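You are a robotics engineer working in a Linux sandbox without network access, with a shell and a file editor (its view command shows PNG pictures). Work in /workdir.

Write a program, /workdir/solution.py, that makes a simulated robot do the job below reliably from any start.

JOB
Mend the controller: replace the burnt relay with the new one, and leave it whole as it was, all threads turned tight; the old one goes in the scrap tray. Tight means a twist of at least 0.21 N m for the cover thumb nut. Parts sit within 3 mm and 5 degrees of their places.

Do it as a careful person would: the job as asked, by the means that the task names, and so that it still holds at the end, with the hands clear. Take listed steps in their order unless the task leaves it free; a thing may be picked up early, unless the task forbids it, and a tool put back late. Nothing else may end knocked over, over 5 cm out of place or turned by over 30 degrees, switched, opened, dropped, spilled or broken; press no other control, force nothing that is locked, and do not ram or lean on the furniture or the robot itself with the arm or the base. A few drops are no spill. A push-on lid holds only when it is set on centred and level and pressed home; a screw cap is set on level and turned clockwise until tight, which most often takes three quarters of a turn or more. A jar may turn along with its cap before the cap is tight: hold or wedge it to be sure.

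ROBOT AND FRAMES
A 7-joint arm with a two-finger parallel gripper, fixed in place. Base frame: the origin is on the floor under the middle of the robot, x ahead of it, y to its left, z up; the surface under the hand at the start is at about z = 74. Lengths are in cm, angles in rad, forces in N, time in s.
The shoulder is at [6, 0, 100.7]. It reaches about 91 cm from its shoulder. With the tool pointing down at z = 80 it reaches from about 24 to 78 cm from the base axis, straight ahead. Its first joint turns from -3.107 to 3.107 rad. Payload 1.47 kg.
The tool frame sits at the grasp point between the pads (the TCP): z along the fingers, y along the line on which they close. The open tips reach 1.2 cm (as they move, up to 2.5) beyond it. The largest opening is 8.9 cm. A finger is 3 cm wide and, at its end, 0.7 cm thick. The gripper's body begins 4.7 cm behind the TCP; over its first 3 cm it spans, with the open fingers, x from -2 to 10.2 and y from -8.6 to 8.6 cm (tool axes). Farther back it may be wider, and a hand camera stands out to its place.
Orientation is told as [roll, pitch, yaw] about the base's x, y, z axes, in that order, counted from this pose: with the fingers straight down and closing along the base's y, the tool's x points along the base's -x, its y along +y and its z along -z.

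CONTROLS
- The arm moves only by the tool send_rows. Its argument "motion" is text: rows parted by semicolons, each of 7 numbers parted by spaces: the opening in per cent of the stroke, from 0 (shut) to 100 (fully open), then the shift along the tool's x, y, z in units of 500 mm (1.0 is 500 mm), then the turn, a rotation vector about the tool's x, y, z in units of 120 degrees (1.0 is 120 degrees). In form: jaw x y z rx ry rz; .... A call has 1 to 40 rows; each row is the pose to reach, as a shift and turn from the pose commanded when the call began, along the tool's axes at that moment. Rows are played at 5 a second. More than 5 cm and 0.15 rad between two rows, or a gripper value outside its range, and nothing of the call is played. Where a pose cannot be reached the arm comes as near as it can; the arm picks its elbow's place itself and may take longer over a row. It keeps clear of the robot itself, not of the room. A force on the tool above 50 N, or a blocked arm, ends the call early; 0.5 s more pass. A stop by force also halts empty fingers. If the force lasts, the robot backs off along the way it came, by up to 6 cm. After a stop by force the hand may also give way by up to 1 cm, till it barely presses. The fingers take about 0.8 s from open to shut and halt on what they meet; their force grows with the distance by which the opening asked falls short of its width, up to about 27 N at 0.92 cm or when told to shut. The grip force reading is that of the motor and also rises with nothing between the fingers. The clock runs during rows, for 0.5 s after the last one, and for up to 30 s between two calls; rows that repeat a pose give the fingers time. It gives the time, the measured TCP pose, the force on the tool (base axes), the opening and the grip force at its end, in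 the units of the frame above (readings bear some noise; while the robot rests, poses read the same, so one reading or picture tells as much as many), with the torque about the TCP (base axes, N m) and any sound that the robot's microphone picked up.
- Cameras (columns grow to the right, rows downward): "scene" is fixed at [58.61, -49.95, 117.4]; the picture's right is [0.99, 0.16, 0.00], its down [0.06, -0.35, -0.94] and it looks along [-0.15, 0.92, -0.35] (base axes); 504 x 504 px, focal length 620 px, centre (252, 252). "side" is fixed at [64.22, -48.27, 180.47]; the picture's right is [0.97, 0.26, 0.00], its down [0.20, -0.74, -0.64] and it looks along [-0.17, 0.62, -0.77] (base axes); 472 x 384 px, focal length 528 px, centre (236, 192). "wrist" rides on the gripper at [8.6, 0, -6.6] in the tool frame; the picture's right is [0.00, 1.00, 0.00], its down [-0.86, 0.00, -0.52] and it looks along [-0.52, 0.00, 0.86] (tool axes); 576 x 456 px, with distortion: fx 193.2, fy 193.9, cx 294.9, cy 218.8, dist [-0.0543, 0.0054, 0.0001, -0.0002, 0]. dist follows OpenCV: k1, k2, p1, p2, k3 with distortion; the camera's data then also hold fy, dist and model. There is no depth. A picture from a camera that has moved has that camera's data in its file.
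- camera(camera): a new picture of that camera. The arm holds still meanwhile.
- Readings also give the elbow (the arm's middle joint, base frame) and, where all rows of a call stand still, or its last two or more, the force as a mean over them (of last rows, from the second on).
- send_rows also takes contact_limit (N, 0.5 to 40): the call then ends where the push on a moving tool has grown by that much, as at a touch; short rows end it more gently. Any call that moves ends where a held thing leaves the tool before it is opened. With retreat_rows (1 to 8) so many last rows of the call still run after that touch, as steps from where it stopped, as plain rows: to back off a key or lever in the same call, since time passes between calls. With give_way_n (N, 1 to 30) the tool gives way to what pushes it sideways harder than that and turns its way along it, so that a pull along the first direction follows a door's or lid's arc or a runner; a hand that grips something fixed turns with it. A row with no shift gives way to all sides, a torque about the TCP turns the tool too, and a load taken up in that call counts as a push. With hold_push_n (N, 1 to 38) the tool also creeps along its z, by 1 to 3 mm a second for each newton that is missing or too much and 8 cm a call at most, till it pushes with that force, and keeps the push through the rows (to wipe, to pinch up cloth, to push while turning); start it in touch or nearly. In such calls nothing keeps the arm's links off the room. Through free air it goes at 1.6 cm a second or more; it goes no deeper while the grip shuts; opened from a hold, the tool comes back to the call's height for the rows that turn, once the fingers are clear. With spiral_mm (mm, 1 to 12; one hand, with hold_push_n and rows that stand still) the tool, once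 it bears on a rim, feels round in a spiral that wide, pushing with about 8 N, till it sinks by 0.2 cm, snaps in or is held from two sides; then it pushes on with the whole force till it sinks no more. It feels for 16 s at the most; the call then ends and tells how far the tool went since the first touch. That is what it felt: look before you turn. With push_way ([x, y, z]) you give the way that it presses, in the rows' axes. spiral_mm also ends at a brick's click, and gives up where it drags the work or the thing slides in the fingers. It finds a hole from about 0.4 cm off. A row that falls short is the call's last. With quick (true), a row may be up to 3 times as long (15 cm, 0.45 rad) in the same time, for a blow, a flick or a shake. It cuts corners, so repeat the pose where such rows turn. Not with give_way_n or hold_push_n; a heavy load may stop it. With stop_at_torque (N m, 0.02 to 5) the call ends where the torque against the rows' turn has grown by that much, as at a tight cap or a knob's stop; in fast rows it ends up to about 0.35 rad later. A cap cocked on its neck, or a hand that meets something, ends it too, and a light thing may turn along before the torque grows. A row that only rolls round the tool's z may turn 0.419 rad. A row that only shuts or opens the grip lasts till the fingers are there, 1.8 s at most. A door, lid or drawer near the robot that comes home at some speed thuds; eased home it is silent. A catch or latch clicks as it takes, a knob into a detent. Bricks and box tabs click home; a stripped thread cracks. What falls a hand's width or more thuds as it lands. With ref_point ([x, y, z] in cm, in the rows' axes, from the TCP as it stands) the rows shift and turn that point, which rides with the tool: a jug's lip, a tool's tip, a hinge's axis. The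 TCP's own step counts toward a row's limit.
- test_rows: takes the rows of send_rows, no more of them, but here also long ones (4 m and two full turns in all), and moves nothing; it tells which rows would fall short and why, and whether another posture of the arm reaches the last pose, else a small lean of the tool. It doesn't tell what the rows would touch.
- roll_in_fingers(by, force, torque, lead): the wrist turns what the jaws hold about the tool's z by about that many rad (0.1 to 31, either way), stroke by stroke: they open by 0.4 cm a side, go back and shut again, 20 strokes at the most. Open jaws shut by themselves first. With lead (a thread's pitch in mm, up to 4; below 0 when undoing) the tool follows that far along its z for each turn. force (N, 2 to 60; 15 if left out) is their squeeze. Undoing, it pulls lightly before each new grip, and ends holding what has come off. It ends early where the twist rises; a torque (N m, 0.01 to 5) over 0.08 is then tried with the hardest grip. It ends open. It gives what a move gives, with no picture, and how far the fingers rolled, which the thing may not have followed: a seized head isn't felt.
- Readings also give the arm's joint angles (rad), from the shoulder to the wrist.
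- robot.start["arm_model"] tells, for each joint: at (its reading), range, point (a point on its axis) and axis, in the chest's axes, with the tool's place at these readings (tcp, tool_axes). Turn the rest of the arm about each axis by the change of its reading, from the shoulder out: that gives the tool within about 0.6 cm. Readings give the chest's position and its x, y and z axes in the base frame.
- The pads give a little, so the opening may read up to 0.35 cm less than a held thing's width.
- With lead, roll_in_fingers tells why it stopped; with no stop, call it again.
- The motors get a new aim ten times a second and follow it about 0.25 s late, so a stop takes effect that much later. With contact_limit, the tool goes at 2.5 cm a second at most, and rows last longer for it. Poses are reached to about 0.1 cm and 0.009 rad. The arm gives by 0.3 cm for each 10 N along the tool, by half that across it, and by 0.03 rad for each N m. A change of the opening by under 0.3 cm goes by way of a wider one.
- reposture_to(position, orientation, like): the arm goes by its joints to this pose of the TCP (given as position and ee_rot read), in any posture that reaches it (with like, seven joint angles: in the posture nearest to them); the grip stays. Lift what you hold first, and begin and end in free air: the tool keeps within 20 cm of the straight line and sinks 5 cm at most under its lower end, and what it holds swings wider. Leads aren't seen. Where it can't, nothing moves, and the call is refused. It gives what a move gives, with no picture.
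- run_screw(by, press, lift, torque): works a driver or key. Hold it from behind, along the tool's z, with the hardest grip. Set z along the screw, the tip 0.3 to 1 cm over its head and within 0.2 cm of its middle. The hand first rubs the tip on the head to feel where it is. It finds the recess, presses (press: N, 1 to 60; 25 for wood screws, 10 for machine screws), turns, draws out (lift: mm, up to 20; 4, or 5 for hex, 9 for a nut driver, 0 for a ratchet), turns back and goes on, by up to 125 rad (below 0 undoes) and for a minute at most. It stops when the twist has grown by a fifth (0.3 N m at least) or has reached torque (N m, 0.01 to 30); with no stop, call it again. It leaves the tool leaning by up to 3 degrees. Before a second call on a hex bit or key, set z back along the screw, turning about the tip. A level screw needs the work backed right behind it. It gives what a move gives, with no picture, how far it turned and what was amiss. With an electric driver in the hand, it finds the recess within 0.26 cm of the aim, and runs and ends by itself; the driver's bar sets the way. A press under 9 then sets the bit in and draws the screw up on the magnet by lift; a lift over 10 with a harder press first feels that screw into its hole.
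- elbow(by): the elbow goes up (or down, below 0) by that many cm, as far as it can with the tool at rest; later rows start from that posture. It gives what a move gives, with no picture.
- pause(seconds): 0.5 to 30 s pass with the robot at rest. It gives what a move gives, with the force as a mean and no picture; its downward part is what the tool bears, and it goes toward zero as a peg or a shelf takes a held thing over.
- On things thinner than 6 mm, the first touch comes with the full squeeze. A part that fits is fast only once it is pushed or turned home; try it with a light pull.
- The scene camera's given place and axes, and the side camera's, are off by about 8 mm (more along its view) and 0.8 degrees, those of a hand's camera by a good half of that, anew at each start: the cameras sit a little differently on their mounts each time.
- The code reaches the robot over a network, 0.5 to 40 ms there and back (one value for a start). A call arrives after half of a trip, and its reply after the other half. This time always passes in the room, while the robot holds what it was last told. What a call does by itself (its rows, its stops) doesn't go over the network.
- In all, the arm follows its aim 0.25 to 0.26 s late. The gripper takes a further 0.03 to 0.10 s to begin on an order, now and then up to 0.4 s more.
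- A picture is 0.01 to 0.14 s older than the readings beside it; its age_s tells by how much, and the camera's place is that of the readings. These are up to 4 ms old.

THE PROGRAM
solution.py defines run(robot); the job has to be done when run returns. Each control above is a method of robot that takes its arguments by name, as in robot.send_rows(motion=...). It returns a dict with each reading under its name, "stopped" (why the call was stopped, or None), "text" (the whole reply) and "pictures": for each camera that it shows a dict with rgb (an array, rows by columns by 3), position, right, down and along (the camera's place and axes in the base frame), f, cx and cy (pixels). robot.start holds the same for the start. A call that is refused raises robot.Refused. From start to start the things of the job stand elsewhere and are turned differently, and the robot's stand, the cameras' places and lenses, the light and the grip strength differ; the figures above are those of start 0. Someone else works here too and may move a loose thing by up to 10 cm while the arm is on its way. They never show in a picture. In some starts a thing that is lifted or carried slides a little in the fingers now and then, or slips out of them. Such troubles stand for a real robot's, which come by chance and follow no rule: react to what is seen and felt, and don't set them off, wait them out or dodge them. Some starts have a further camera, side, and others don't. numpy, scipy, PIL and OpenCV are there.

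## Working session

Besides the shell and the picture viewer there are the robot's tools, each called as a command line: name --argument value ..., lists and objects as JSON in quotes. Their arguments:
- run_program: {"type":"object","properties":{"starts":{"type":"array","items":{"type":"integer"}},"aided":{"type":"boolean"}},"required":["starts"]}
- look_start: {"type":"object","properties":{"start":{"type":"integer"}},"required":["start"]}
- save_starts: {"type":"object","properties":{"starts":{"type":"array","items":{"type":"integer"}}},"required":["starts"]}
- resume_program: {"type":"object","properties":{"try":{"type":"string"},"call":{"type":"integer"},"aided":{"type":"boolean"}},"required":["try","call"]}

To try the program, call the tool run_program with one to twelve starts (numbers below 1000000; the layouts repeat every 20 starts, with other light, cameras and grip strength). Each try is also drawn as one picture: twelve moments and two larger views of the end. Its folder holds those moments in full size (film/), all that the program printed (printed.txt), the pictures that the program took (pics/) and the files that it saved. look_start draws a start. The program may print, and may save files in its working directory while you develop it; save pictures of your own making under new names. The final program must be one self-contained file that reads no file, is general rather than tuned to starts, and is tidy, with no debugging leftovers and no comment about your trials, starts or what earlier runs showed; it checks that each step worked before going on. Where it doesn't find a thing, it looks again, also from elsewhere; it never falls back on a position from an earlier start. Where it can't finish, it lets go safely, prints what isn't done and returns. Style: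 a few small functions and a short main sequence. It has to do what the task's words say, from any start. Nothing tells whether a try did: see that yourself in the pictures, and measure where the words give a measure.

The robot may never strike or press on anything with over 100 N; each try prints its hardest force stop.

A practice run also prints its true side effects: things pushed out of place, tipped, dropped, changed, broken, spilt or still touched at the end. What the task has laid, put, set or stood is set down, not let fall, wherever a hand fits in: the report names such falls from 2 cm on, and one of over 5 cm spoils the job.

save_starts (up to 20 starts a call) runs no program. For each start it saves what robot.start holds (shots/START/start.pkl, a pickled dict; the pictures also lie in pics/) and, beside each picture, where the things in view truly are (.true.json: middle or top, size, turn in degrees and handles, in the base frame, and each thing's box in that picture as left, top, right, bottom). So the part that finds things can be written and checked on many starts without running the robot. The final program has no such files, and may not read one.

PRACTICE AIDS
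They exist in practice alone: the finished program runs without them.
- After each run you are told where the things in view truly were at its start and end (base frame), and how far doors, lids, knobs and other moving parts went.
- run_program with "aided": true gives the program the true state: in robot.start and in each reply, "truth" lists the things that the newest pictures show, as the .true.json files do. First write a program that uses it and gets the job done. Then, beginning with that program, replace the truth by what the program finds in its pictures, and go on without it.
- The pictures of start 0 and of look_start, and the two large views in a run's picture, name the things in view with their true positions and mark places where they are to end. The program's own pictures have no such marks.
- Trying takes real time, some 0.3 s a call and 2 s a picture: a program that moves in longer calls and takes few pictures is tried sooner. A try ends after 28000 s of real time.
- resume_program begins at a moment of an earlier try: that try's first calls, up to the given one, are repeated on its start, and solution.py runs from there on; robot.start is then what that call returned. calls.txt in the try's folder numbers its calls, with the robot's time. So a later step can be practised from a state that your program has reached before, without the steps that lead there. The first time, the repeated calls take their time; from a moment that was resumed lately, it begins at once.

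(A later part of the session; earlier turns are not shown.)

View /tmp/m.png

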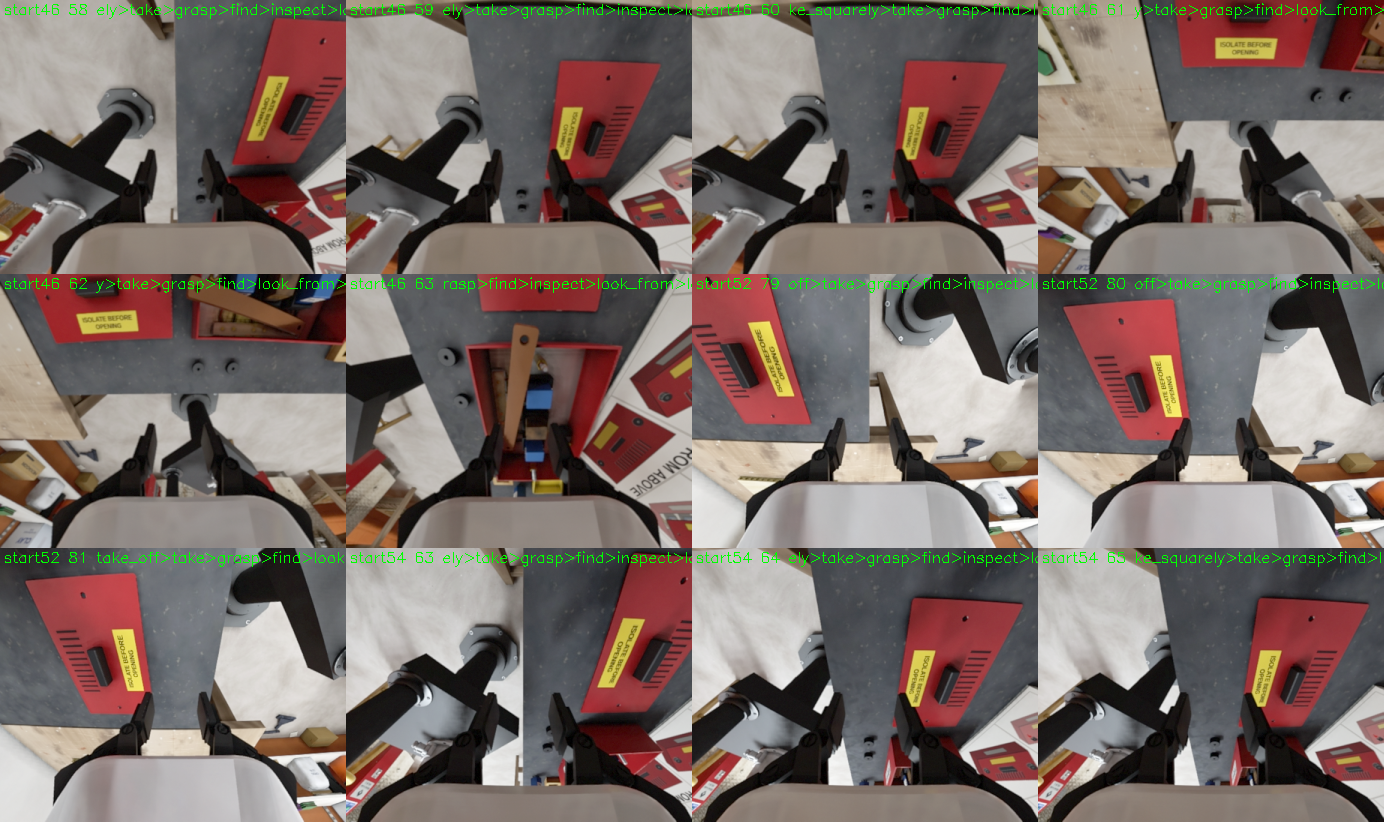

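```bash
cd /workdir/dev; wc -l main.py; sed -n 1,330p main.py
```

```text
1136 main.py
"""Mends the kiln controller: opens it, swaps the burnt relay for the new one and closes it again.

Lengths are in cm and angles in rad; poses are 4 x 4 matrices. A part's own frame has its origin under
its middle, x along its long side and z up. Parts are found by fitting their outlines to pictures.
"""
import itertools
from dataclasses import dataclass, replace
from functools import cached_property

import cv2
import numpy as np
from numpy.linalg import inv, norm
from scipy.spatial.transform import Rotation


class Retry(Exception):
    """A step went wrong in a way that another attempt may put right."""


# ---------------------------------------------------------------- geometry

def pose(x=0., y=0., z=0., rx=0., ry=0., rz=0.):
    T = np.eye(4)
    T[:3, :3], T[:3, 3] = Rotation.from_rotvec([rx, ry, rz]).as_matrix(), [x, y, z]
    return T


def numbers(T):
    """The shift and the rotation vector of a pose."""
    return np.r_[T[:3, 3], Rotation.from_matrix(T[:3, :3]).as_rotvec()]


def moved(T, points):
    return np.asarray(points, float) @ T[:3, :3].T + T[:3, 3]


def turned(T, by):
    """The pose turned on the spot; the turn is told in the base's axes."""
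    return pose(*T[:3, 3]) @ by @ pose(*-T[:3, 3]) @ T


def heading(T):
    return np.arctan2(-T[0, 1], T[1, 1])


def azimuth(T):
    return np.arctan2(T[1, 3], T[0, 3])


def tilt(axis, onto):
    """The least turn that lays an axis along another, either way round, as a rotation vector."""
    return Rotation.align_vectors(onto, axis * np.copysign(1, axis @ onto))[0].as_rotvec()


def wrap(angle):
    return (angle + np.pi) % (2 * np.pi) - np.pi


def box(xs, ys, zs):
    return np.array(list(itertools.product(xs, ys, zs)), float)


def disc(radius, z):
    return np.array([[radius * np.cos(a), radius * np.sin(a), z] for a in np.arange(16) * np.pi / 8])


def walls(block, thickness=.4):
    """The four walls of an open box that is given by its corners and has its middle over the origin."""
    x, y, z = block.max(0)
    return ([box([-x, x], [side * y, side * (y - thickness)], [0, z]) for side in (1, -1)]
            + [box([side * x, side * (x - thickness)], [-y, y], [0, z]) for side in (1, -1)])


def behind(block, eye, points):
    """Which points a block, given by its corners, hides from the eye."""
    t = (np.array([block.min(0) + .02, block.max(0) - .02])[:, None] - eye) / (points - eye + 1e-9)
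    enter, leave = t.min(0).max(1), t.max(0).min(1)
    return (enter < leave) & (enter < 1) & (leave > 0)


def gaps(block, points):
    """How far points are from a block."""
    return norm(np.maximum(block.min(0) - points, points - block.max(0)).clip(0), axis=1)


# ---------------------------------------------------------------- the parts and the hand

@dataclass(eq=False)
class Part:
    name: str
    patches: list               # (corners, colour) of convex patches; the search starts from the first
    solid: np.ndarray           # the block that is gripped, and that hides what is behind it
    marks: callable = None      # gives the pixels of a view that look like the first patch
    rests: tuple = (np.eye(4),)  # the ways in which it can lie
    turns: int = 1              # how many headings to try; 0 for a round part
    lit: bool = False           # its upper face stands out as pale
    good: float = .6            # the score from which a fit is believed

    @cached_property
    def corners(self):
        return np.concatenate([self.solid] + [corners for corners, _ in self.patches])

    @cached_property
    def span(self):
        return np.ptp(self.corners, axis=0).max()

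    @cached_property
    def hold(self):
        """The middle and the size of what the fingers close on."""
        block = self.solid if self.span > 10 else self.corners
        return (block.min(0) + block.max(0)) / 2, np.ptp(block, axis=0)

    def look(self, T):
        """What the part looks like in this pose."""
        return self if self.turns or abs(T[2, 2]) > .7 else DIM_NUT

    def apart(self, A, B):
        """The farthest that a point of the part is from itself in the two poses."""
        points = self.corners if self.turns else self.solid * [0, 0, 1]
        return norm(moved(A, points) - moved(B, points), axis=1).max()


QUARTER = np.pi / 2
R, G, B, BROWN = np.eye(4)                      # a picture's channels; a colour is how they rise into a patch
RED, YELLOW, BLUE, ORANGE, PALE, DARK, SOOTY = R - G, G - B, B - R, .2 * R + 1.2 * (G - B), G, -G, -R
TABLE = 74.                                     # roughly; the survey measures it
TRAY_FLOOR, CASE_FLOOR, RIM, LID, STUD_TOP = .4, .7, 7.4, 7.7, 8.4      # heights over the table
STUD_X, SLOT_XS, RELAY_Z, BAR_Z = 10.8, (-6.2, 0, 6.2), 1.3, 6.3


def hues(low, high):
    return lambda view: cv2.morphologyEx(np.uint8((view.hue > low) & (view.hue < high)), cv2.MORPH_OPEN, np.ones((2, 2)))


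def dark_spots(pixels):
    def marks(view):
        around = cv2.morphologyEx(view.rgb.min(2), cv2.MORPH_CLOSE, np.ones((pixels, pixels)))
        return (view.rgb.max(2) < .6 * around) & (view.channels @ BROWN < 15)
    return marks


def cover_patches(bottom, top):
    slots = [(box([x - .2, x + .2], [3, 6.6], [top]), -RED) for x in np.arange(-5, 6) * 1.2]
    return [(box([-6, 6], [-6.5, -3.1], [top]), YELLOW), (box([-13, 13], [-8, 8], [bottom, top]), RED)] + slots


HANDLE, SHELL = box([-3.5, 3.5], [-.8, .8], [.3, 2.7]), box([-13, 13], [-8, 8], [0, RIM])
BODY, STRIP = box([-1.37, 1.37], [-1.67, 1.67], [.83, 4.97]), box([-11.9, 11.9], [-1.1, 1.1], [0, .8])
LABELS = [(box([-1.3, 1.3], [y], [2.7, 4.6]), PALE) for y in (-1.67, 1.67)]
PINS = [(box([x - .28, x + .28], [y], [0, .8]), YELLOW) for x in (-.7, .7) for y in (-.85, .85)]
HOLES = [(disc(.43, .8) + [x, 0, 0], .6 * B - R) for x in (-STUD_X, STUD_X)]
LIES = (pose(), pose(rx=QUARTER), pose(ry=QUARTER), pose(rx=np.pi))
BLOCK = box([-3, 3], [-3, 3], [0, 2.2])
TUMBLES = Rotation.from_quat(np.random.default_rng(0).normal(size=(120, 4))).as_rotvec()
TUB = np.r_[box([-5.97, 5.97], [-4.5, 4.5], [0, 3]), box([-5.5, 5.5], [-4.97, 4.97], [0, 3])]
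BORE, KNURL = (disc(.34, 1.4), DARK), (np.r_[disc(1.38, 0), disc(1.38, 1.4)], SOOTY)

CONTROLLER = Part('controller', cover_patches(0, LID), HANDLE + [0, 0, RIM], hues(45, 70), turns=2)
ROUGHLY = replace(CONTROLLER, good=.45)
CASE = Part('case', [(SHELL, RED)], SHELL * .01)
SHUT_CASE = Part('case', [(SHELL * [1, 1, LID / RIM], RED)], SHELL * .01)
COVER = Part('cover', cover_patches(0, .3), HANDLE, hues(45, 70), turns=2)
BAR = Part('keeper bar', [(STRIP, ORANGE)] + HOLES, STRIP, hues(12, 38), turns=2, good=.55)
RELAY = Part('new relay', [(BODY, BLUE)] + LABELS + PINS, BODY, hues(200, 245), LIES, 8, lit=True, good=.55)
BURNT = Part('burnt relay', [(BODY, BROWN + .4 * R - .7 * G)] + PINS, BODY, lambda view: view.channels @ BROWN > 15, LIES[:3], 8, good=.42)
TRAY = Part('scrap tray', [(TUB, YELLOW)], TUB * .01, hues(41, 70), turns=8)
HOLDER = Part('wooden holder', [(BLOCK, R - B)], BLOCK, hues(20, 42), turns=1, good=.5)
STUD = Part('stud', [(disc(.21, 0), B)], disc(.1, -1), turns=0)
NUT = Part('nut', [BORE, (disc(1.32, 1.4), PALE)], box([-1.4, 1.4], [-1.4, 1.4], [0, 1.4]), dark_spots(17), turns=0, good=.42)
DIM_NUT = Part('nut on its edge, or in the fingers', [KNURL], disc(.1, .7), dark_spots(41), LIES[1:2], 4, good=.5)
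NUTS = {side: replace(NUT, name=f'{word} thumb nut') for side, word in ((1, 'right'), (-1, 'left'))}
LONG, RELAYS = (COVER, BAR), (RELAY, BURNT)

WALLS = walls(SHELL)
FIXTURES = [box([3, 8.7], [3.7, 7.2], [0, 4.8]), box([-8.6, 8.6], [-6.8, -4.9], [0, 2.7])]   # transformer, terminals
FIXTURES += [box([x - 1.9, x + 1.9], [-2.3, 2.3], [0, 3]) for x in SLOT_XS]
FIXTURES += [box([x - .4, x + .4], [-.4, .4], [0, STUD_TOP]) for x in (-STUD_X, STUD_X)]
BACKDROP = [box([-32, 32], [11.5 + .4 * z, 40], [0, z + 5]) for z in range(0, 25, 5)]  # kept free for the leaflet
PARKING = {NUTS[1]: (-3, -14), NUTS[-1]: (-11, -14), COVER: (-30, 0), BAR: (-32, -13.5), RELAY: (7, -15), BURNT: (7, -15)}
LOOKOUTS = [(-27, 3), (0, -8), (26, 3), (0, 3), (36, -8), (-36, -8), (16, -8), (-16, -8)]

DOWN = pose(ry=np.pi)           # the tool pointing down
TIP = 2.47                      # from the tool's origin to the fingertips
LENS = pose(8.6, 0, -6.6, ry=-.543) @ pose(rz=QUARTER)
STROKE, PITCH = 2.5, .1         # how far the wrist turns each way on a nut, and the thread's pitch
LEAN = .96                      # of the hand that takes a lying relay to stand it up
FLAT, LOOSE = np.array([2, 2, 0, 0, 0, .5]), np.array([2, 2, 1, .1, .1, .5])


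def upright(tool):
    return pose(*tool[:3, 3], rz=heading(tool)) @ DOWN


def hand_points(opening):
    """Points all over the hand, in the tool's frame."""
    half = opening / 2
    zs = np.linspace(-4.3 - .45 * half, TIP, 13)
    ys = np.interp(zs, [zs[0], -2.3, -1.4, 1.1, 1.3], half + np.array([5.3 - .15 * half, 1.9, 1.3, 1.3, .7]))
    fingers = [box(np.linspace(-1.5, 1.5, 6), [-y, y], [z]) for y, z in [(half, TIP), *zip(ys, zs)]]
    body, camera = box(np.linspace(-2.6, 2.6, 5), np.linspace(-5.2, 5.2, 9), [-4.4]), box([6.6, 8.5, 10.4], [-1.5, 0, 1.5], [-6.6, -10])
    return np.concatenate(fingers + [body, camera, box([-6, -3, 0, 4], [-5, -2.5, 0, 2.5, 5], [-8.5, -12, -16, -22])])


# ---------------------------------------------------------------- seeing

class View:
    """A picture with its camera. With an opening it is the hand's camera, and the hand is masked.

    The mount corrects the camera's place; grey is the colour in which it shows the table.
    """

    def __init__(self, picture, opening=None, mount=np.eye(4), grey=np.full(3, 128.)):
        self.given = np.eye(4)
        self.given[:3] = np.transpose([picture[key] for key in ('right', 'down', 'along', 'position')])
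        self.pose = self.given @ mount
        self.focal, self.centre = np.array([picture['f'], picture.get('fy', picture['f'])]), np.array([picture['cx'], picture['cy']])
        self.dist = np.array(picture.get('dist', np.zeros(5)), float)
        self.rgb = cv2.GaussianBlur(np.float32(picture['rgb'] * (grey.mean() / grey)), (0, 0), .6)
        hue, saturation, value = cv2.split(cv2.cvtColor(self.rgb, cv2.COLOR_RGB2HSV))
        self.hue = hue * (saturation > .3) * (saturation * value > 10)
        warm, dull = cv2.split(-np.diff(np.log(self.rgb + 3)))
        brown = (170 * dull - 25).clip(0, 50) * (warm > .45 * dull) * (warm < 2 * dull) * (warm + dull < 1.1)
        brown *= cv2.dilate(self.rgb[..., 0], np.ones((5, 5))) < 2.2 * grey.mean()      # bare wood is much paler than the table
        self.channels, self.masks = np.dstack([self.rgb, cv2.GaussianBlur(brown, (0, 0), 1)]), {}
        self.clear = np.pad(np.ones(np.subtract(self.rgb.shape[:2], 6), np.uint8), 3)
        if opening is not None:
            self.mask_hand(opening / 2)

    def mask_hand(self, half):
        self.clear[int(self.centre[1] + .76 * self.focal[1]):] = 0
        tip = TIP + .15 - .06 * half ** 2
        finger = np.r_[box([-1.6, 1.6], [half + .25, half + 1], [tip]), box([-1.6, 1.6], [half + .25, half + 1.6], [tip - 4])]
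        link = np.r_[box([-2, 2], [half + .6, half + 2.8], [tip - 4]), box([-2, 2], [2, half + 4.5], [-5])]
        for corners, side in itertools.product((finger, link), (1, -1)):
            uv = self.pixels(corners * [1, side, 1], self.given @ inv(LENS))
            cv2.fillConvexPoly(self.clear, cv2.convexHull(np.int32(uv.round())), 0)

    def rays(self, points, T):
        q = moved(inv(self.pose) @ T, points)
        return q[:, :2] / np.maximum(q[:, 2:], .05)

    def pixels(self, points, T):
        xy = self.rays(points, T)
        r = np.minimum((xy ** 2).sum(1, keepdims=True), 5)
        k1, k2, p1, p2, k3 = self.dist
        bent = xy * (1 + k1 * r + k2 * r ** 2 + k3 * r ** 3 + 2 * xy @ [[p2], [p1]]) + r * [p2, p1]
        return bent * self.focal + self.centre

    def on_level(self, uv, z):
        """Where the rays through these pixels meet the height z."""
        xy = cv2.undistortPoints(((uv - self.centre) / self.focal)[:, None], np.eye(3), self.dist)[:, 0]
        rays = np.c_[xy, np.ones(len(xy))] @ self.pose[:3, :3].T
        return self.pose[:3, 3] + rays * (z - self.pose[2, 3]) / np.minimum(rays[:, 2:], -1e-3)

    def colours(self, points, T):
        """The colours at these points of the frame T, and which of the points are in sight."""
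        uv = self.pixels(points, T)[None]
        return sample(self.rgb, uv)[0], sample(self.clear, uv)[0] > 0

    def mask(self, part):
        """The pixels that look like the part's first patch."""
        if part.marks not in self.masks:
            self.masks[part.marks] = np.uint8(part.marks(self)) & self.clear
        return self.masks[part.marks]

    def stands_out(self, part, T):
        """By how much more the part's first patch is marked than what lies around it; 0 if it is mostly hidden."""
        hull = cv2.convexHull(np.int32(self.pixels(part.patches[0][0], T).round().clip(-999, 999)))
        left, top = (hull.min((0, 1)) - 5).clip(0, np.subtract(self.clear.shape[::-1], 1))
        right, bottom = (hull.max((0, 1)) + 6).clip(1)
        clear, mask = self.clear[top:bottom, left:right], self.mask(part)[top:bottom, left:right]
        inside = cv2.fillConvexPoly(0 * clear, hull - np.int32([left, top]), 1) & clear
        around = cv2.dilate(inside, np.ones((11, 11))) & clear & ~inside
        return (inside.sum() > (.4 if part.span > 10 else .75) * cv2.contourArea(hull)) * (cv2.mean(mask, inside)[0] - cv2.mean(mask, around)[0])

    def outline(self, part, T):
        """The points of the patches' outlines that are in sight, their pixels, inward normals and colours."""
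        top = part.solid[np.argsort(moved(T, part.solid)[:, 2])[4:]]
        points, sides, inks = [], [], []
        for corners, ink in part.patches + [(top, PALE)] * (part.lit and bool(abs(T[2, :3]).max() > .94)):
            flat = np.float32(self.rays(corners, T) * self.focal)
            ring = cv2.convexHull(flat, returnPoints=False)[:, 0]
            if points and cv2.contourArea(flat[ring]) < .7 * cv2.arcLength(flat[ring], True):
                continue
            side = corners[np.roll(ring, -1)] - corners[ring]
            count = np.ceil(12 * norm(side, axis=1) / (norm(side, axis=1).sum() + .01) ** .5 + 1e-6).astype(int)
            which = np.repeat(np.arange(len(ring)), count)
            share = (np.arange(len(which)) - (count.cumsum() - count)[which] + .5) / count[which]
            points.append(corners[ring][which] + share[:, None] * side[which])
            sides.append(side[which])
            inks += [ink] * len(which)
        points = np.concatenate(points)
        uv = self.pixels(points, T)
        along = self.pixels(points + 1e-3 * np.concatenate(sides), T) - uv
        normals = along[:, ::-1] * [-1, 1] / (norm(along, axis=1, keepdims=True) + 1e-12)
        seen = (sample(self.clear, uv[None])[0] > 0) & ~behind(part.solid, moved(inv(T), self.pose[:3, 3]), points)
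        return points[seen], uv[seen], normals[seen], np.float32(inks)[seen]

    def edges(self, uv, normals, inks, reach):
        """How many pixels along each normal the colour sets in, and how clearly, from 0 to 1."""
        steps = np.arange(-reach - 2, reach + 2.1, .5)
        line = sample(self.channels, uv[:, None] + steps[:, None] * normals[:, None])
        rise, toned = (((v[:, 4:] - v[:, :-4]) * inks[:, None]).sum(2).clip(0) for v in (line, 16 * np.sqrt(line + 4)))
        steps, inner = steps[2:-2], toned[:, 1:-1]
        peaks = inner * (inner >= toned[:, :-2]) * (inner > toned[:, 2:])
        best = (np.sqrt(peaks) * np.exp(-(steps[1:-1] / reach) ** 2)).argmax(1)
        near = rise ** 3 * (abs(steps - steps[best + 1, None]) < 1.6) + 1e-9
        return near @ steps / near.sum(1), (peaks[np.arange(len(uv)), best] / 15).clip(0, 1)


def sample(image, uv):
    return cv2.remap(image, np.float32(uv.clip(-9, 9999)), None, cv2.INTER_LINEAR)


def fit(part, guess, views, slack, reach, rounds=6, axes=np.eye(4), lens_slack=np.zeros(6)):
    """Draws the part's outline onto the edges in the views; gives its pose, a score and a correction of the lens.

    The slack tells how far the pose may be off along and about the axes; the reach, how far off edges are sought.
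    """
    frame = pose(*guess[:3, 3] - axes[:3, 3]) @ axes
    sigma, p = np.r_[slack, lens_slack], np.zeros(12)
    free = np.flatnonzero(sigma)
    nudges, prior = 1e-4 * np.eye(12)[free], sigma[free] ** -2.

    def placed(p, view=None):
        T = frame @ pose(*p[:6]) @ inv(frame) @ guess
        return view.pose @ inv(view.pose @ pose(*p[6:])) @ T if view and lens_slack.any() else T

    for k in range(rounds):
        rows = []
```

```bash
cd /workdir/dev; sed -n 330,760p main.py
```

```text
        rows = []
        for view in views:
            points, uv, normals, inks = view.outline(part, placed(p, view))
            if len(points) < 8:
                return guess, 0., np.eye(4)
            pixels = max(2, round(reach * .6 ** k * view.focal[0] / norm(guess[:3, 3] - view.pose[:3, 3])))
            slopes = [((view.pixels(points, placed(p + nudge, view)) - uv) * normals).sum(1) / 1e-4 for nudge in nudges]
            rows.append([*view.edges(uv, normals, inks, pixels), *slopes])
        gap, weight, *slopes = np.hstack(rows)
        J, step = np.transpose(slopes), np.zeros(len(free))
        for width in (pixels, pixels / 2, pixels / 4):
            w = weight / (1 + ((gap - J @ step) / width) ** 2) ** 2
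            step = np.linalg.solve(J.T * w @ J + np.diag(prior), J.T * w @ gap - prior * p[free])
        p[free] += step
    return placed(p), np.mean(weight * np.exp(-(gap - J @ step) ** 2 / 2)), pose(*p[6:])


def refine(part, guess, views, slack=LOOSE, reach=.8, axes=np.eye(4)):
    """Fits the large patches first and then all; gives the pose and its score."""
    large = replace(part, patches=part.patches[:2]) if len(part.patches) > 9 else part
    T = fit(large, guess, views, slack, reach, axes=axes)[0]
    return fit(part, T, views, slack, .2, 2, axes)[:2]


def guesses(part, view, levels):
    """Poses in which the part, resting at one of these heights, would account for a blob of its marks."""
    mark = part.patches[0][0]
    size, borders = np.ptp(mark, axis=0).max(), cv2.findContours(view.mask(part), cv2.RETR_LIST, cv2.CHAIN_APPROX_NONE)[0]
    for level, rest in itertools.product(levels, part.rests):
        rest = pose(z=level - moved(rest, part.corners)[:, 2].min()) @ rest
        middle = moved(rest, mark.mean(0))
        for blob in (border[:, 0] for border in borders if len(border) > min(24, 5 * size)):
            (x, y), sides, angle = cv2.minAreaRect(np.float32(view.on_level(blob, middle[2])[:, :2]))
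            for turn in np.linspace(0, 360, max(1, part.turns), endpoint=False) if .4 < max(sides) / size < 1.9 else ():
                yield pose(x, y, rz=np.radians(angle + 90 * (sides[1] > sides[0]) + turn)) @ pose(*-middle[:2]) @ rest


def detect(part, views, levels, allowed, slack, known=()):
    """The part's best pose in these views, or None, and by how much its score is better than need be."""
    def marked(T):
        return np.mean([view.stands_out(part, T) for view in views])

    def best(fits, count):
        return sorted(fits, key=lambda found: found[1] + .5 * marked(found[0]))[-count:]

    reach = min(2, .3 * part.span)
    starts = best(((T, 0) for T in guesses(part, views[-1], levels) if allowed(T)), 32)
    rough = best((fit(part, T, views, slack, reach, 4)[:2] for T, _ in starts), 6)
    fits = (refine(part, T, views, slack, reach) for T in [T for T, _ in rough] + list(known))
    found = best(((T, score - part.good) for T, score in fits if score > part.good and marked(T) > .3 and allowed(T)), 1)
    return found[0] if found else (None, -1)


def resting(part, T, place):
    """The part set down on this place in several headings, and tilted a little from T to bring a face down."""
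    axis, most = (abs(T[2, :3]).argmax(), .35) if part.rests[1:] else (2, .7)   # a flat part on its edge has to topple
    turn = tilt(T[:3, axis], [0, 0, 1])
    T = pose(0, 0, 0, *turn * most / max(most, norm(turn))) @ T
    T = pose(*-moved(T, part.solid.mean(0))[:2], -moved(T, part.corners)[:, 2].min()) @ T
    return [place @ pose(rz=k * QUARTER / 2 - heading(T)) @ T for k in range(0, 8, {COVER: 8, BAR: 4}.get(part, 1))]


# ---------------------------------------------------------------- moving

class Arm:
    def __init__(self, robot):
        self.robot, self.holding = robot, 0     # the width of what is held
        self.twist = 0.                         # the wrist's angle when the hand stands upright and faces outwards
        self.note(robot.start)
        self.opening = self.width

    def note(self, reply):
        self.tool = pose(*reply['position'], *Rotation.from_euler('xyz', reply['ee_rot']).as_rotvec()) @ DOWN
        self.width, self.joints, self.text = reply['gripper_width'], reply['joint angles'], reply['text']
        self.wrist = self.joints[6]
        if self.tool[2, 2] < -.95:
            self.twist = self.wrist - azimuth(self.tool) + heading(self.tool)
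        if self.holding and (self.width < self.holding - .45 or 'left the tool' in self.text):
            self.holding = 0
            raise Retry('it slipped out of the fingers')
        return reply['stopped']

    def twisted(self):
        return abs(self.joints[2]) + abs(self.joints[4]) > 1.2

    def motion(self, rows):
        """The text for rows of six numbers, each relative to the pose at which they begin."""
        scale = np.repeat([50, np.radians(120)], 3)
        return '; '.join(' '.join(f'{x:.6f}' for x in [min(100, self.opening / .089), *row / scale]) for row in np.array(rows))

    def play(self, rows, **guard):
        """Plays rows; tells whether the guard ended them."""
        stopped = self.note(self.robot.send_rows(motion=self.motion(rows), **guard))
        if stopped and not guard:
            raise Retry(stopped)
        return bool(stopped)

    def fingers(self, opening):
        self.opening, self.holding = opening, 0
        self.play(np.zeros((2, 6)))

    def turn_to(self, target):
        """The turn about the vertical that keeps the wrist off its stops, and the upright wrist's angle after it."""
        now, wrist = (wrap(self.twist + azimuth(T) - heading(T)) for T in (self.tool, target))
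        return wrap(azimuth(target) - azimuth(self.tool)) + now - wrist, wrist

    def path(self, target, step, angle=.14):
        """Poses from here to the target. A leaning hand stands upright while it makes a wide turn."""
        turn = self.turn_to(target)[0]
        stops = [np.r_[T[:3, 3], heading(self.tool) + by, numbers(inv(upright(T)) @ T)[3:]] for T, by in ((self.tool, 0), (target, turn))]
        if abs(turn) > .3:
            stops[1:1] = [stop * [1, 1, 1, 1, 0, 0, 0] for stop in stops if norm(stop[4:]) > .2]
        legs = [np.linspace(a, b, int(max(norm((b - a)[:3]) / step, norm((b - a)[3:], 1) / angle)) + 2)[1:] for a, b in zip(stops, stops[1:])]
        return [pose(*p[:3], rz=p[3]) @ DOWN @ pose(0, 0, 0, *p[4:]) for p in np.concatenate([stops[:1]] + legs)]

    def move(self, target, step=3., **guard):
        """Goes straight towards the target and comes to rest; tells whether the guard ended the move."""
        path = self.path(target, step)
        for k in range(0, len(path) - 1, 20):
            rows = [numbers(inv(path[k]) @ T) for T in path[k + 1:k + 21]]
            stopped = self.play(rows + rows[-1:] * 2 * (k + 21 >= len(path)), **guard)
            if stopped or 'out of reach' in self.text:
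                break
        return stopped

    def rise(self, by, step=3., **guard):
        return self.move(pose(z=by) @ self.tool, step, **guard)

    def reaches(self, target):
        rows = [numbers(inv(self.tool) @ T) for T in self.path(target, 30, 1)[1:]]
        for before, row in zip(rows, rows[1:]):
            if before[3:] @ row[3:] < -2:       # the turn has passed half a circle
                row[3:] *= 1 - 2 * np.pi / norm(row[3:])
        return abs(self.turn_to(target)[1]) < 3.05 and 'every row is in reach' in self.robot.test_rows(motion=self.motion(rows))['text']

    def settle(self, target, lever=0.):
        """Creeps onto the target till a point that far from the tool is well within a millimetre."""
        for _ in range(6):
            error = numbers(inv(self.tool) @ target)
            if norm(error[:3]) > 2 or norm(error[3:]) > .1:
                raise Retry('the hand does not get there')
            if norm(error[:2]) + lever * abs(error[5]) < .06 + .002 * lever and norm(error[3:5]) < .012:
                return
            self.play([.7 * error] * 3)

    def roll(self, wrist, pitch=0., rate=.41, **guard):
        """Turns the wrist to this angle, clockwise from above as it grows, following a thread of this pitch."""
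        angles = np.linspace(0, wrist - self.wrist, int(abs(wrist - self.wrist) / rate) + 2)[1:]
        return self.play([[0, 0, pitch * a / (2 * np.pi), 0, 0, a] for a in angles], **guard)

    def regrip(self, wrist):
        """Lets go of a nut on its thread, turns the hand to this angle and grips again."""
        self.fingers(3.7)
        self.roll(wrist)
        self.fingers(0)

    def comes_off(self):
        """Pulls lightly at what is in the fingers; if it holds, the hand goes back."""
        height = self.tool[2, 3]
        if self.rise(.8, .2, contact_limit=4):
            self.rise(height - self.tool[2, 3])
            return False
        return True


# ---------------------------------------------------------------- the bench: where things are, and handling them

class Bench:
    def __init__(self, robot):
        self.robot, self.arm = robot, Arm(robot)
        self.calibration = ()                       # of the hand's camera: its mount and the table's grey
        self.case, self.slot = pose(z=TABLE), None  # the controller's pose, and the burnt relay's x in it
        self.where, self.fitted = {}, set()         # the parts' poses, and the parts that are in their seats
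        self.clutter = None                         # the points of the table that are not bare
        self.part, self.held = None, None           # the part that was taken, and its pose in the tool's frame
        self.failed, self.misses = [], 0            # the grips that came to nothing, and how many did in a row

    def at(self, *place, **turn):
        """A pose told in the frame of the controller's case."""
        return self.case @ pose(*place, **turn)

    def middle(self, part, T):
        """The place of a part's middle in the case's frame."""
        return moved(inv(self.case) @ T, part.solid.mean(0))

    def floor(self, part, T):
        """The height of the floor under a part in this pose: that of the case, the tray or the table."""
        def within(block, frame):
            return gaps(block, [moved(inv(frame) @ T, part.solid.mean(0))])[0] < .01
        if within(SHELL, self.case):
            return CASE_FLOOR
        return TRAY_FLOOR * (part is not TRAY and TRAY in self.where and within(TUB * [.9, .9, 1.5], self.where[TRAY]))

    def others(self, part):
        """The poses and the blocks of all other known things."""
        return [(T, block) for other, T in self.where.items() if other is not part
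                for block in (walls(TUB) if other is TRAY else [other.corners])]

    def picture(self):
        return self.robot.camera(camera='wrist')['pictures']['wrist']

    def look(self, place=None):
        """A view of the hand's camera: from here, or from as near to this pose of the tool as is well in reach."""
        if place is not None:
            if self.arm.twisted() and not self.arm.holding:
                self.unwind()
            self.travel(pose(*place[:2, 3] * min(0, 71 / norm(place[:2, 3]) - 1)) @ place)
        return View(self.picture(), self.arm.width, *self.calibration)

    def look_from(self, x, y, z=21, facing=-QUARTER):
        """A picture with the camera over this place of the case's frame and the tool at this height."""
        return self.look(self.at(x, y, z, rz=facing) @ DOWN @ pose(-LENS[0, 3]))

    def travel(self, target):
        """Up, across, and down as far towards the target as is clear of the things on the table."""
        arm, points, part = self.arm, hand_points(self.arm.width), self.arm.holding and self.part
        if part:
            points = np.r_[points, moved(self.held, part.corners)]
        swept = np.concatenate([moved(inv(self.case) @ pose(z=self.case[2, 3] - T[2, 3]) @ T, points) for T in arm.path(target, 2)])
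        safe = 1.5 + 2 * min(1, norm((target - arm.tool)[:2, 3]) / 10) - swept[:, 2].min()
        for T, block in self.others(part) + [(self.case, SHELL * [1, 1, STUD_TOP / RIM])]:
            block = moved(inv(self.case) @ T, block)
            over = gaps(block[:, :2], swept[:, :2]) < (3 if part else 99)    # a held part is kept low where it can be
            safe = max(safe, block[:, 2].max() - swept[over, 2].min(initial=99))
        safe += self.case[2, 3] + (2.4 if part and part is not BAR else 1.2)
        if arm.tool[2, 3] < safe - .4:
            arm.rise(safe - arm.tool[2, 3], 2)
        arm.move(pose(z=max(0, safe - target[2, 3])) @ target, 2.5 if arm.holding else 4)

    def unwind(self):
        """Brings the elbow up, and the arm back to its plain posture if it has twisted itself."""
        self.arm.note(self.robot.elbow(by=20))
        if self.arm.twisted():
            self.arm.rise(self.case[2, 3] + 33 - self.arm.tool[2, 3])
            x, y, z = self.at(0, -10, 33)[:3, 3]
            like = [np.arctan2(y, x), 0, 0, 2, 0, 2, 0]
            self.arm.note(self.robot.reposture_to(position=[x, y, z], orientation=[0, 0, wrap(like[0] + np.pi)], like=like))

    def crowding(self, points, part):
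        """How much these points would crowd the things around the part."""
        relays = [BODY + [x, 0, RELAY_Z] for x in SLOT_XS if x != self.slot]
        local = moved(inv(self.case), points)
        room = [gaps(block, local).min() for block in WALLS + FIXTURES + relays + BACKDROP]
        room = np.array(room + [gaps(block, moved(inv(T), points)).min() for T, block in self.others(part) + self.failed])
        return sum(.5 * (1.5 - room).clip(0) ** 2 + 8 * (1 - room / .35).clip(0))

    def cramped(self, tool, width, part):
        """How cramped the hand is in this pose, with its fingers round the part; a wall in its sight line counts too."""
        eye, tip = moved(inv(self.case) @ tool, [LENS[:3, 3], [0, 0, TIP]])
        return self.crowding(moved(tool, hand_points(width + 1.6)), part) + any(behind(wall, eye, tip[None])[0] for wall in WALLS)

    def choose(self, options, part):
        """Of options (tool pose, width, cost), the one in reach that leaves the hand the most room."""
        def cost(option):
            tool, width, extra = option[:3]
            turn, wrist = np.abs(self.arm.turn_to(tool))
            outwards = tool[:2, 2] @ tool[:2, 3] / norm(tool[:2, 3])        # the wrist leans best to the side
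            return self.cramped(tool, width, part) + extra + 2 * abs(outwards - .15) + .03 * (turn + wrist) + max(0, wrist - 2.6)
        for option in sorted(options, key=cost):
            if self.arm.reaches(option[0]):
                return option
        raise Retry(f'the {part.name} is out of reach')

    def grips(self, part, T, lean=0.):
        """The options for taking a part that lies at T; a leaning hand leans towards the part's top end."""
        middle, size = part.hold

        def grip(y, z, along=0., aside=0., depth=2.4):
            axes = np.transpose([np.cross(y, z), y, z])
            half = abs(z @ T[:3, :3]) @ size / 2
            placed = pose(*moved(T, middle), *Rotation.from_matrix(axes).as_rotvec())
            return placed @ pose(along + 1.5 * (part is BAR), aside, min(depth - min(half, 2.5), half - .17) - TIP)

        if not part.turns:
            for angle, along in itertools.product(np.arange(36) * np.pi / 18, (0, .9)):
                yield grip(self.at(rz=angle)[:3, 1], DOWN[:3, 2], along), size[0] + 1.2 * (abs(T[2, 2]) < .7), along
            return
        alongs = size.max() * np.array([0, .17, -.17, .33, -.33])
        shifts = box([0], [0], [2.4]) if part in self.fitted else box(alongs, (0, .45, -.45), (2.4, 1.3))
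        across = [T[:3, 1]] if part in LONG else [*T[:3, :3].T] + [*self.case[:3, :2].T] * (not lean)   # or along a wall
        for y, sign in itertools.product(across, (1, -1)):
            y, shares = sign * y, abs(y @ T[:3, :3])
            z = -T[:3, 2] * np.sign(T[2, 2]) if part is COVER else y * y[2] - [0, 0, 1]
            if part is BAR:                     # too narrow for its roll to be seen
                z = T[:3, 0] * T[2, 0] - [0, 0, 1]
                y = sign * np.cross(T[:3, 0], z) / norm(z)
            if abs(y[2]) > .72:
                continue
            tool = grip(y, z / norm(z))
            if lean and shares[2] < .5 and tool[:3, 0] @ T[:3, 2] < .5:
                yield pose(z=self.case[2, 3] + 3 - tool[2, 3]) @ tool @ pose(-2.2, ry=lean), shares @ size, 0
            oddness = .4 * (shares[1] < .7) + 2 * abs(y[2]) + (1 + 5 * (shares.sum() - 1)) * (shares.sum() > 1.001)
            for shift in () if lean else shifts:
                yield grip(y, z / norm(z), *shift), shares @ size, oddness + 1.2 * sum(shift != shifts[0]) + 3 * abs(shift[0]) / size.max()

    def plausible(self, part, T, view, flat):
        """Whether the part could be there and in sight, and not be mistaken for another thing."""
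        x, y, z = middle = self.middle(part, T)
        over_case = gaps(SHELL[:, :2], middle[None, :2])[0] < (12 if part in LONG else .5)
        if not (abs(x) < 50 and -22 < y < (20 if part is TRAY or abs(x) > 32 else 11.5) and -1 < z < (12 if over_case else 4.5)):
            return False
        if part in LONG:
            return part is COVER or T[:3, 0] @ self.case[:3, 0] > -.05     # the bar's ends look alike
        gap = moved(inv(self.case) @ T, part.corners)[:, 2].min() - self.floor(part, T)
        if part.turns and (abs(gap) > .1 if flat else gap < -.4):
            return False
        rivals = {HOLDER} if part is BURNT else set() if part.turns else {*PARKING, HOLDER} - {part}
        if any(gaps(other.solid, [moved(inv(S) @ self.case, middle)])[0] < 1 for other, S in self.where.items() if other in rivals):
            return False
        if not over_case:
            return not behind(SHELL, moved(inv(self.case), view.pose[:3, 3]), middle[None])[0]
        if not part.turns:
            return z > RIM
        return self.slot is not None and all(norm([x - slot, y]) > 2.5 for slot in SLOT_XS if slot != self.slot)

    def spot(self, part, views, known=()):
        """The part's pose in these views, or None. It is taken to lie flat unless it clearly does not."""
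        def search(look, heights, slack, known):
            levels = self.case[2, 3] + np.array(heights)
            return detect(look, views, levels, lambda T: self.plausible(part, T, views[-1], look is part), slack, known)

        floors = [0, TRAY_FLOOR, CASE_FLOOR] if part in RELAYS else [0] if part.turns else [0, LID]
        flat, margin = search(part, floors, FLAT, [T for T in known if abs(T[2, :3]).max() > .9999])
        if margin > .1 and not self.floor(part, flat):
            return flat
        if part.turns:
            rests = [pose(0, 0, 0, *turn * (1 if part.rests[1:] else .17)) for turn in TUMBLES]
            askew, better = search(replace(part, rests=rests, turns=min(part.turns, 2)), np.arange(0, 8, 1.5), LOOSE, known)
        else:
            askew, better = search(DIM_NUT, [0, LID], FLAT, []) if flat is None else (None, -1)
        return askew if better > margin + .1 else flat

    def inspect(self, part):
        """Two pictures of the part from close by: from its side and over its grip, or from within the case's walls."""
        if self.floor(part, self.where[part]) == CASE_FLOOR:
            x, y, _ = self.middle(part, self.where[part])
            self.arm.opening = 5
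            return [self.look_from(max(x - 4, -12) - 6 * (part in LONG), .6 * y, 13, 0), self.look_from(.9 * x, min(y + 5, 7), 13)]
        grip, width, _ = self.choose(self.grips(part, self.where[part]), part)
        hover = pose(z=6) @ upright(grip)
        aside = max((hover @ pose(-5, y) for y in (7, -7)), key=lambda S: norm((S - self.at(y=20))[:2, 3]))
        self.arm.opening = max(width + 1.6, 5)
        return [self.look(aside), self.look(hover)]

    def measure_case(self):
        """Measures the case's pose anew; the parts that are fitted go with it."""
        shape, before = SHUT_CASE if COVER in self.fitted else CASE, self.case
        views = [self.look_from(-6, 0, 17, 0), self.look_from(0, 3, 17)]
        for spread in ([0], [-8, -4, 0, 4, 8]):
            fits = [refine(shape, self.at(*shift), views, FLAT, 2.5) for shift in box(spread, spread, [0])]
            case, score = max(fits, key=lambda found: found[1])
            if score > shape.good:
                self.case = case
                self.where.update({part: case @ inv(before) @ self.where[part] for part in self.fitted})
                return views
        raise Retry('the case is not to be seen')

    def find(self, part):
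        """Looks for the part where it was last, then from all over the bench, and measures it from close by."""
        if part in self.fitted:
            self.measure_case()
            return self.where[part]
        last = self.where.get(part)
        near = moved(inv(self.case), last[:3, 3])[:2] if last is not None else (26, 3)
        lookouts = sorted(LOOKOUTS, key=lambda place: norm(np.subtract(place, near)))
        known = [last] * (last is not None)
        sightings = (self.spot(part, [self.look_from(x, y, 21, facing)], known) for facing in (-QUARTER, 0) for x, y in lookouts)
        for T in itertools.chain(known, sightings):
            for _ in range(3):
                if T is None:
                    break
                self.where[part] = T
                views = self.inspect(part)
                seen = self.spot(part, views, [T])
                if seen is not None and norm((seen - T)[:2, 3]) < 3:
                    self.where[part] = seen
                    return seen
                T = self.spot(part, [self.look()]) if seen is None else seen
        raise Retry(f'the {part.name} is not to be seen')

    def grasp(self, part, lean=0.):
        """Finds the part, puts the open fingers round it and shuts them."""
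        if self.misses > 3 and part not in self.fitted:
            self.drag(part)
        arm, T = self.arm, self.find(part)
        grip, width, _ = self.choose(self.grips(part, T, lean), part)
        arm.opening = width + 1.6
        self.failed.append((grip, box([-1, 1], [-arm.opening / 2, arm.opening / 2], [1, 3])))
        self.misses += 1
        self.travel(grip)
        arm.settle(pose(z=arm.tool[2, 3] - grip[2, 3]) @ grip)
        if arm.move(grip, .6, contact_limit=4):
            depth = TIP - moved(inv(grip) @ T, part.solid)[:, 2].min()
            if arm.tool[2, 3] + .15 - grip[2, 3] > .55 * depth:
                raise Retry(f'something is in the way of the {part.name}')
            grip = pose(z=arm.tool[2, 3] + .15 - grip[2, 3]) @ grip
            arm.rise(.15)
        arm.settle(grip, 10 * (part in LONG))
        if self.misses == 1 and part not in self.fitted and not self.floor(part, T):
            seen, score = refine(part.look(T), T, [self.look()], FLAT * [1, 1, 0, 0, 0, .02], .4)
            if score < .6 * part.good or part.apart(seen, T) > .5:
                self.failed = []
                raise Retry(f'the {part.name} has moved')
        arm.fingers(0)
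        snug = part.hold[1][abs(grip[:3, 1] @ T[:3, :3]).argmax()]
        least, most = (snug, snug) if T[2, 2] > .98 else (np.ptp(part.solid, axis=0).min(), width + 1)
        if not least - .35 < arm.width < most + .35:
            raise Retry(f'the fingers missed the {part.name}')
        self.failed, self.misses, held = [], 0, inv(arm.tool) @ T
        x, y, z = moved(held, part.hold[0])
        square = tilt(held[:3, abs(held[1, :3]).argmax()], [0, 1, 0]) * bool(part.turns)   # as the fingers have turned it
        self.held = pose(x, 0, z, *square) @ pose(-x, -y, -z) @ held
        if part.look(T) is DIM_NUT:
            self.held = pose(x, 0, z) @ LIES[1 if arm.width < 2 else 2] @ pose(z=-.7)

    def drag(self, part):
        """Presses on a part that the fingers get no hold of, and drags it to where they have more room."""
        arm, T, options = self.arm, self.find(part), []
        self.misses, points = 0, moved(T, box(*np.linspace(part.solid.min(0), part.solid.max(0), 5).T))
        top = pose(*points[points[:, 2] > points[:, 2].max() - .8].mean(0) + [0, 0, TIP], rz=heading(self.case))
        for angle in np.arange(8) * QUARTER / 2:
            way = self.at(rz=angle)[:3, 0]
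            cost = min(self.cramped(tool, width, part) + extra for tool, width, extra in self.grips(part, pose(*2.5 * way) @ T))
            cost += self.crowding(points + way, part) + self.crowding(points + 2.5 * way, part)
            options += [(top @ pose(rz=k * QUARTER) @ DOWN, -1.6, cost, way) for k in range(4)]
        tool, _, _, way = self.choose(options, part)
        arm.fingers(0)
        self.travel(tool)
        if arm.move(pose(z=-1.5) @ tool, .6, contact_limit=3):
            arm.play(np.outer(np.linspace(0, 2.5, 11), [*way @ arm.tool[:3, :3], 0, 0, 0]), hold_push_n=4, give_way_n=5)
        self.let_go()
```

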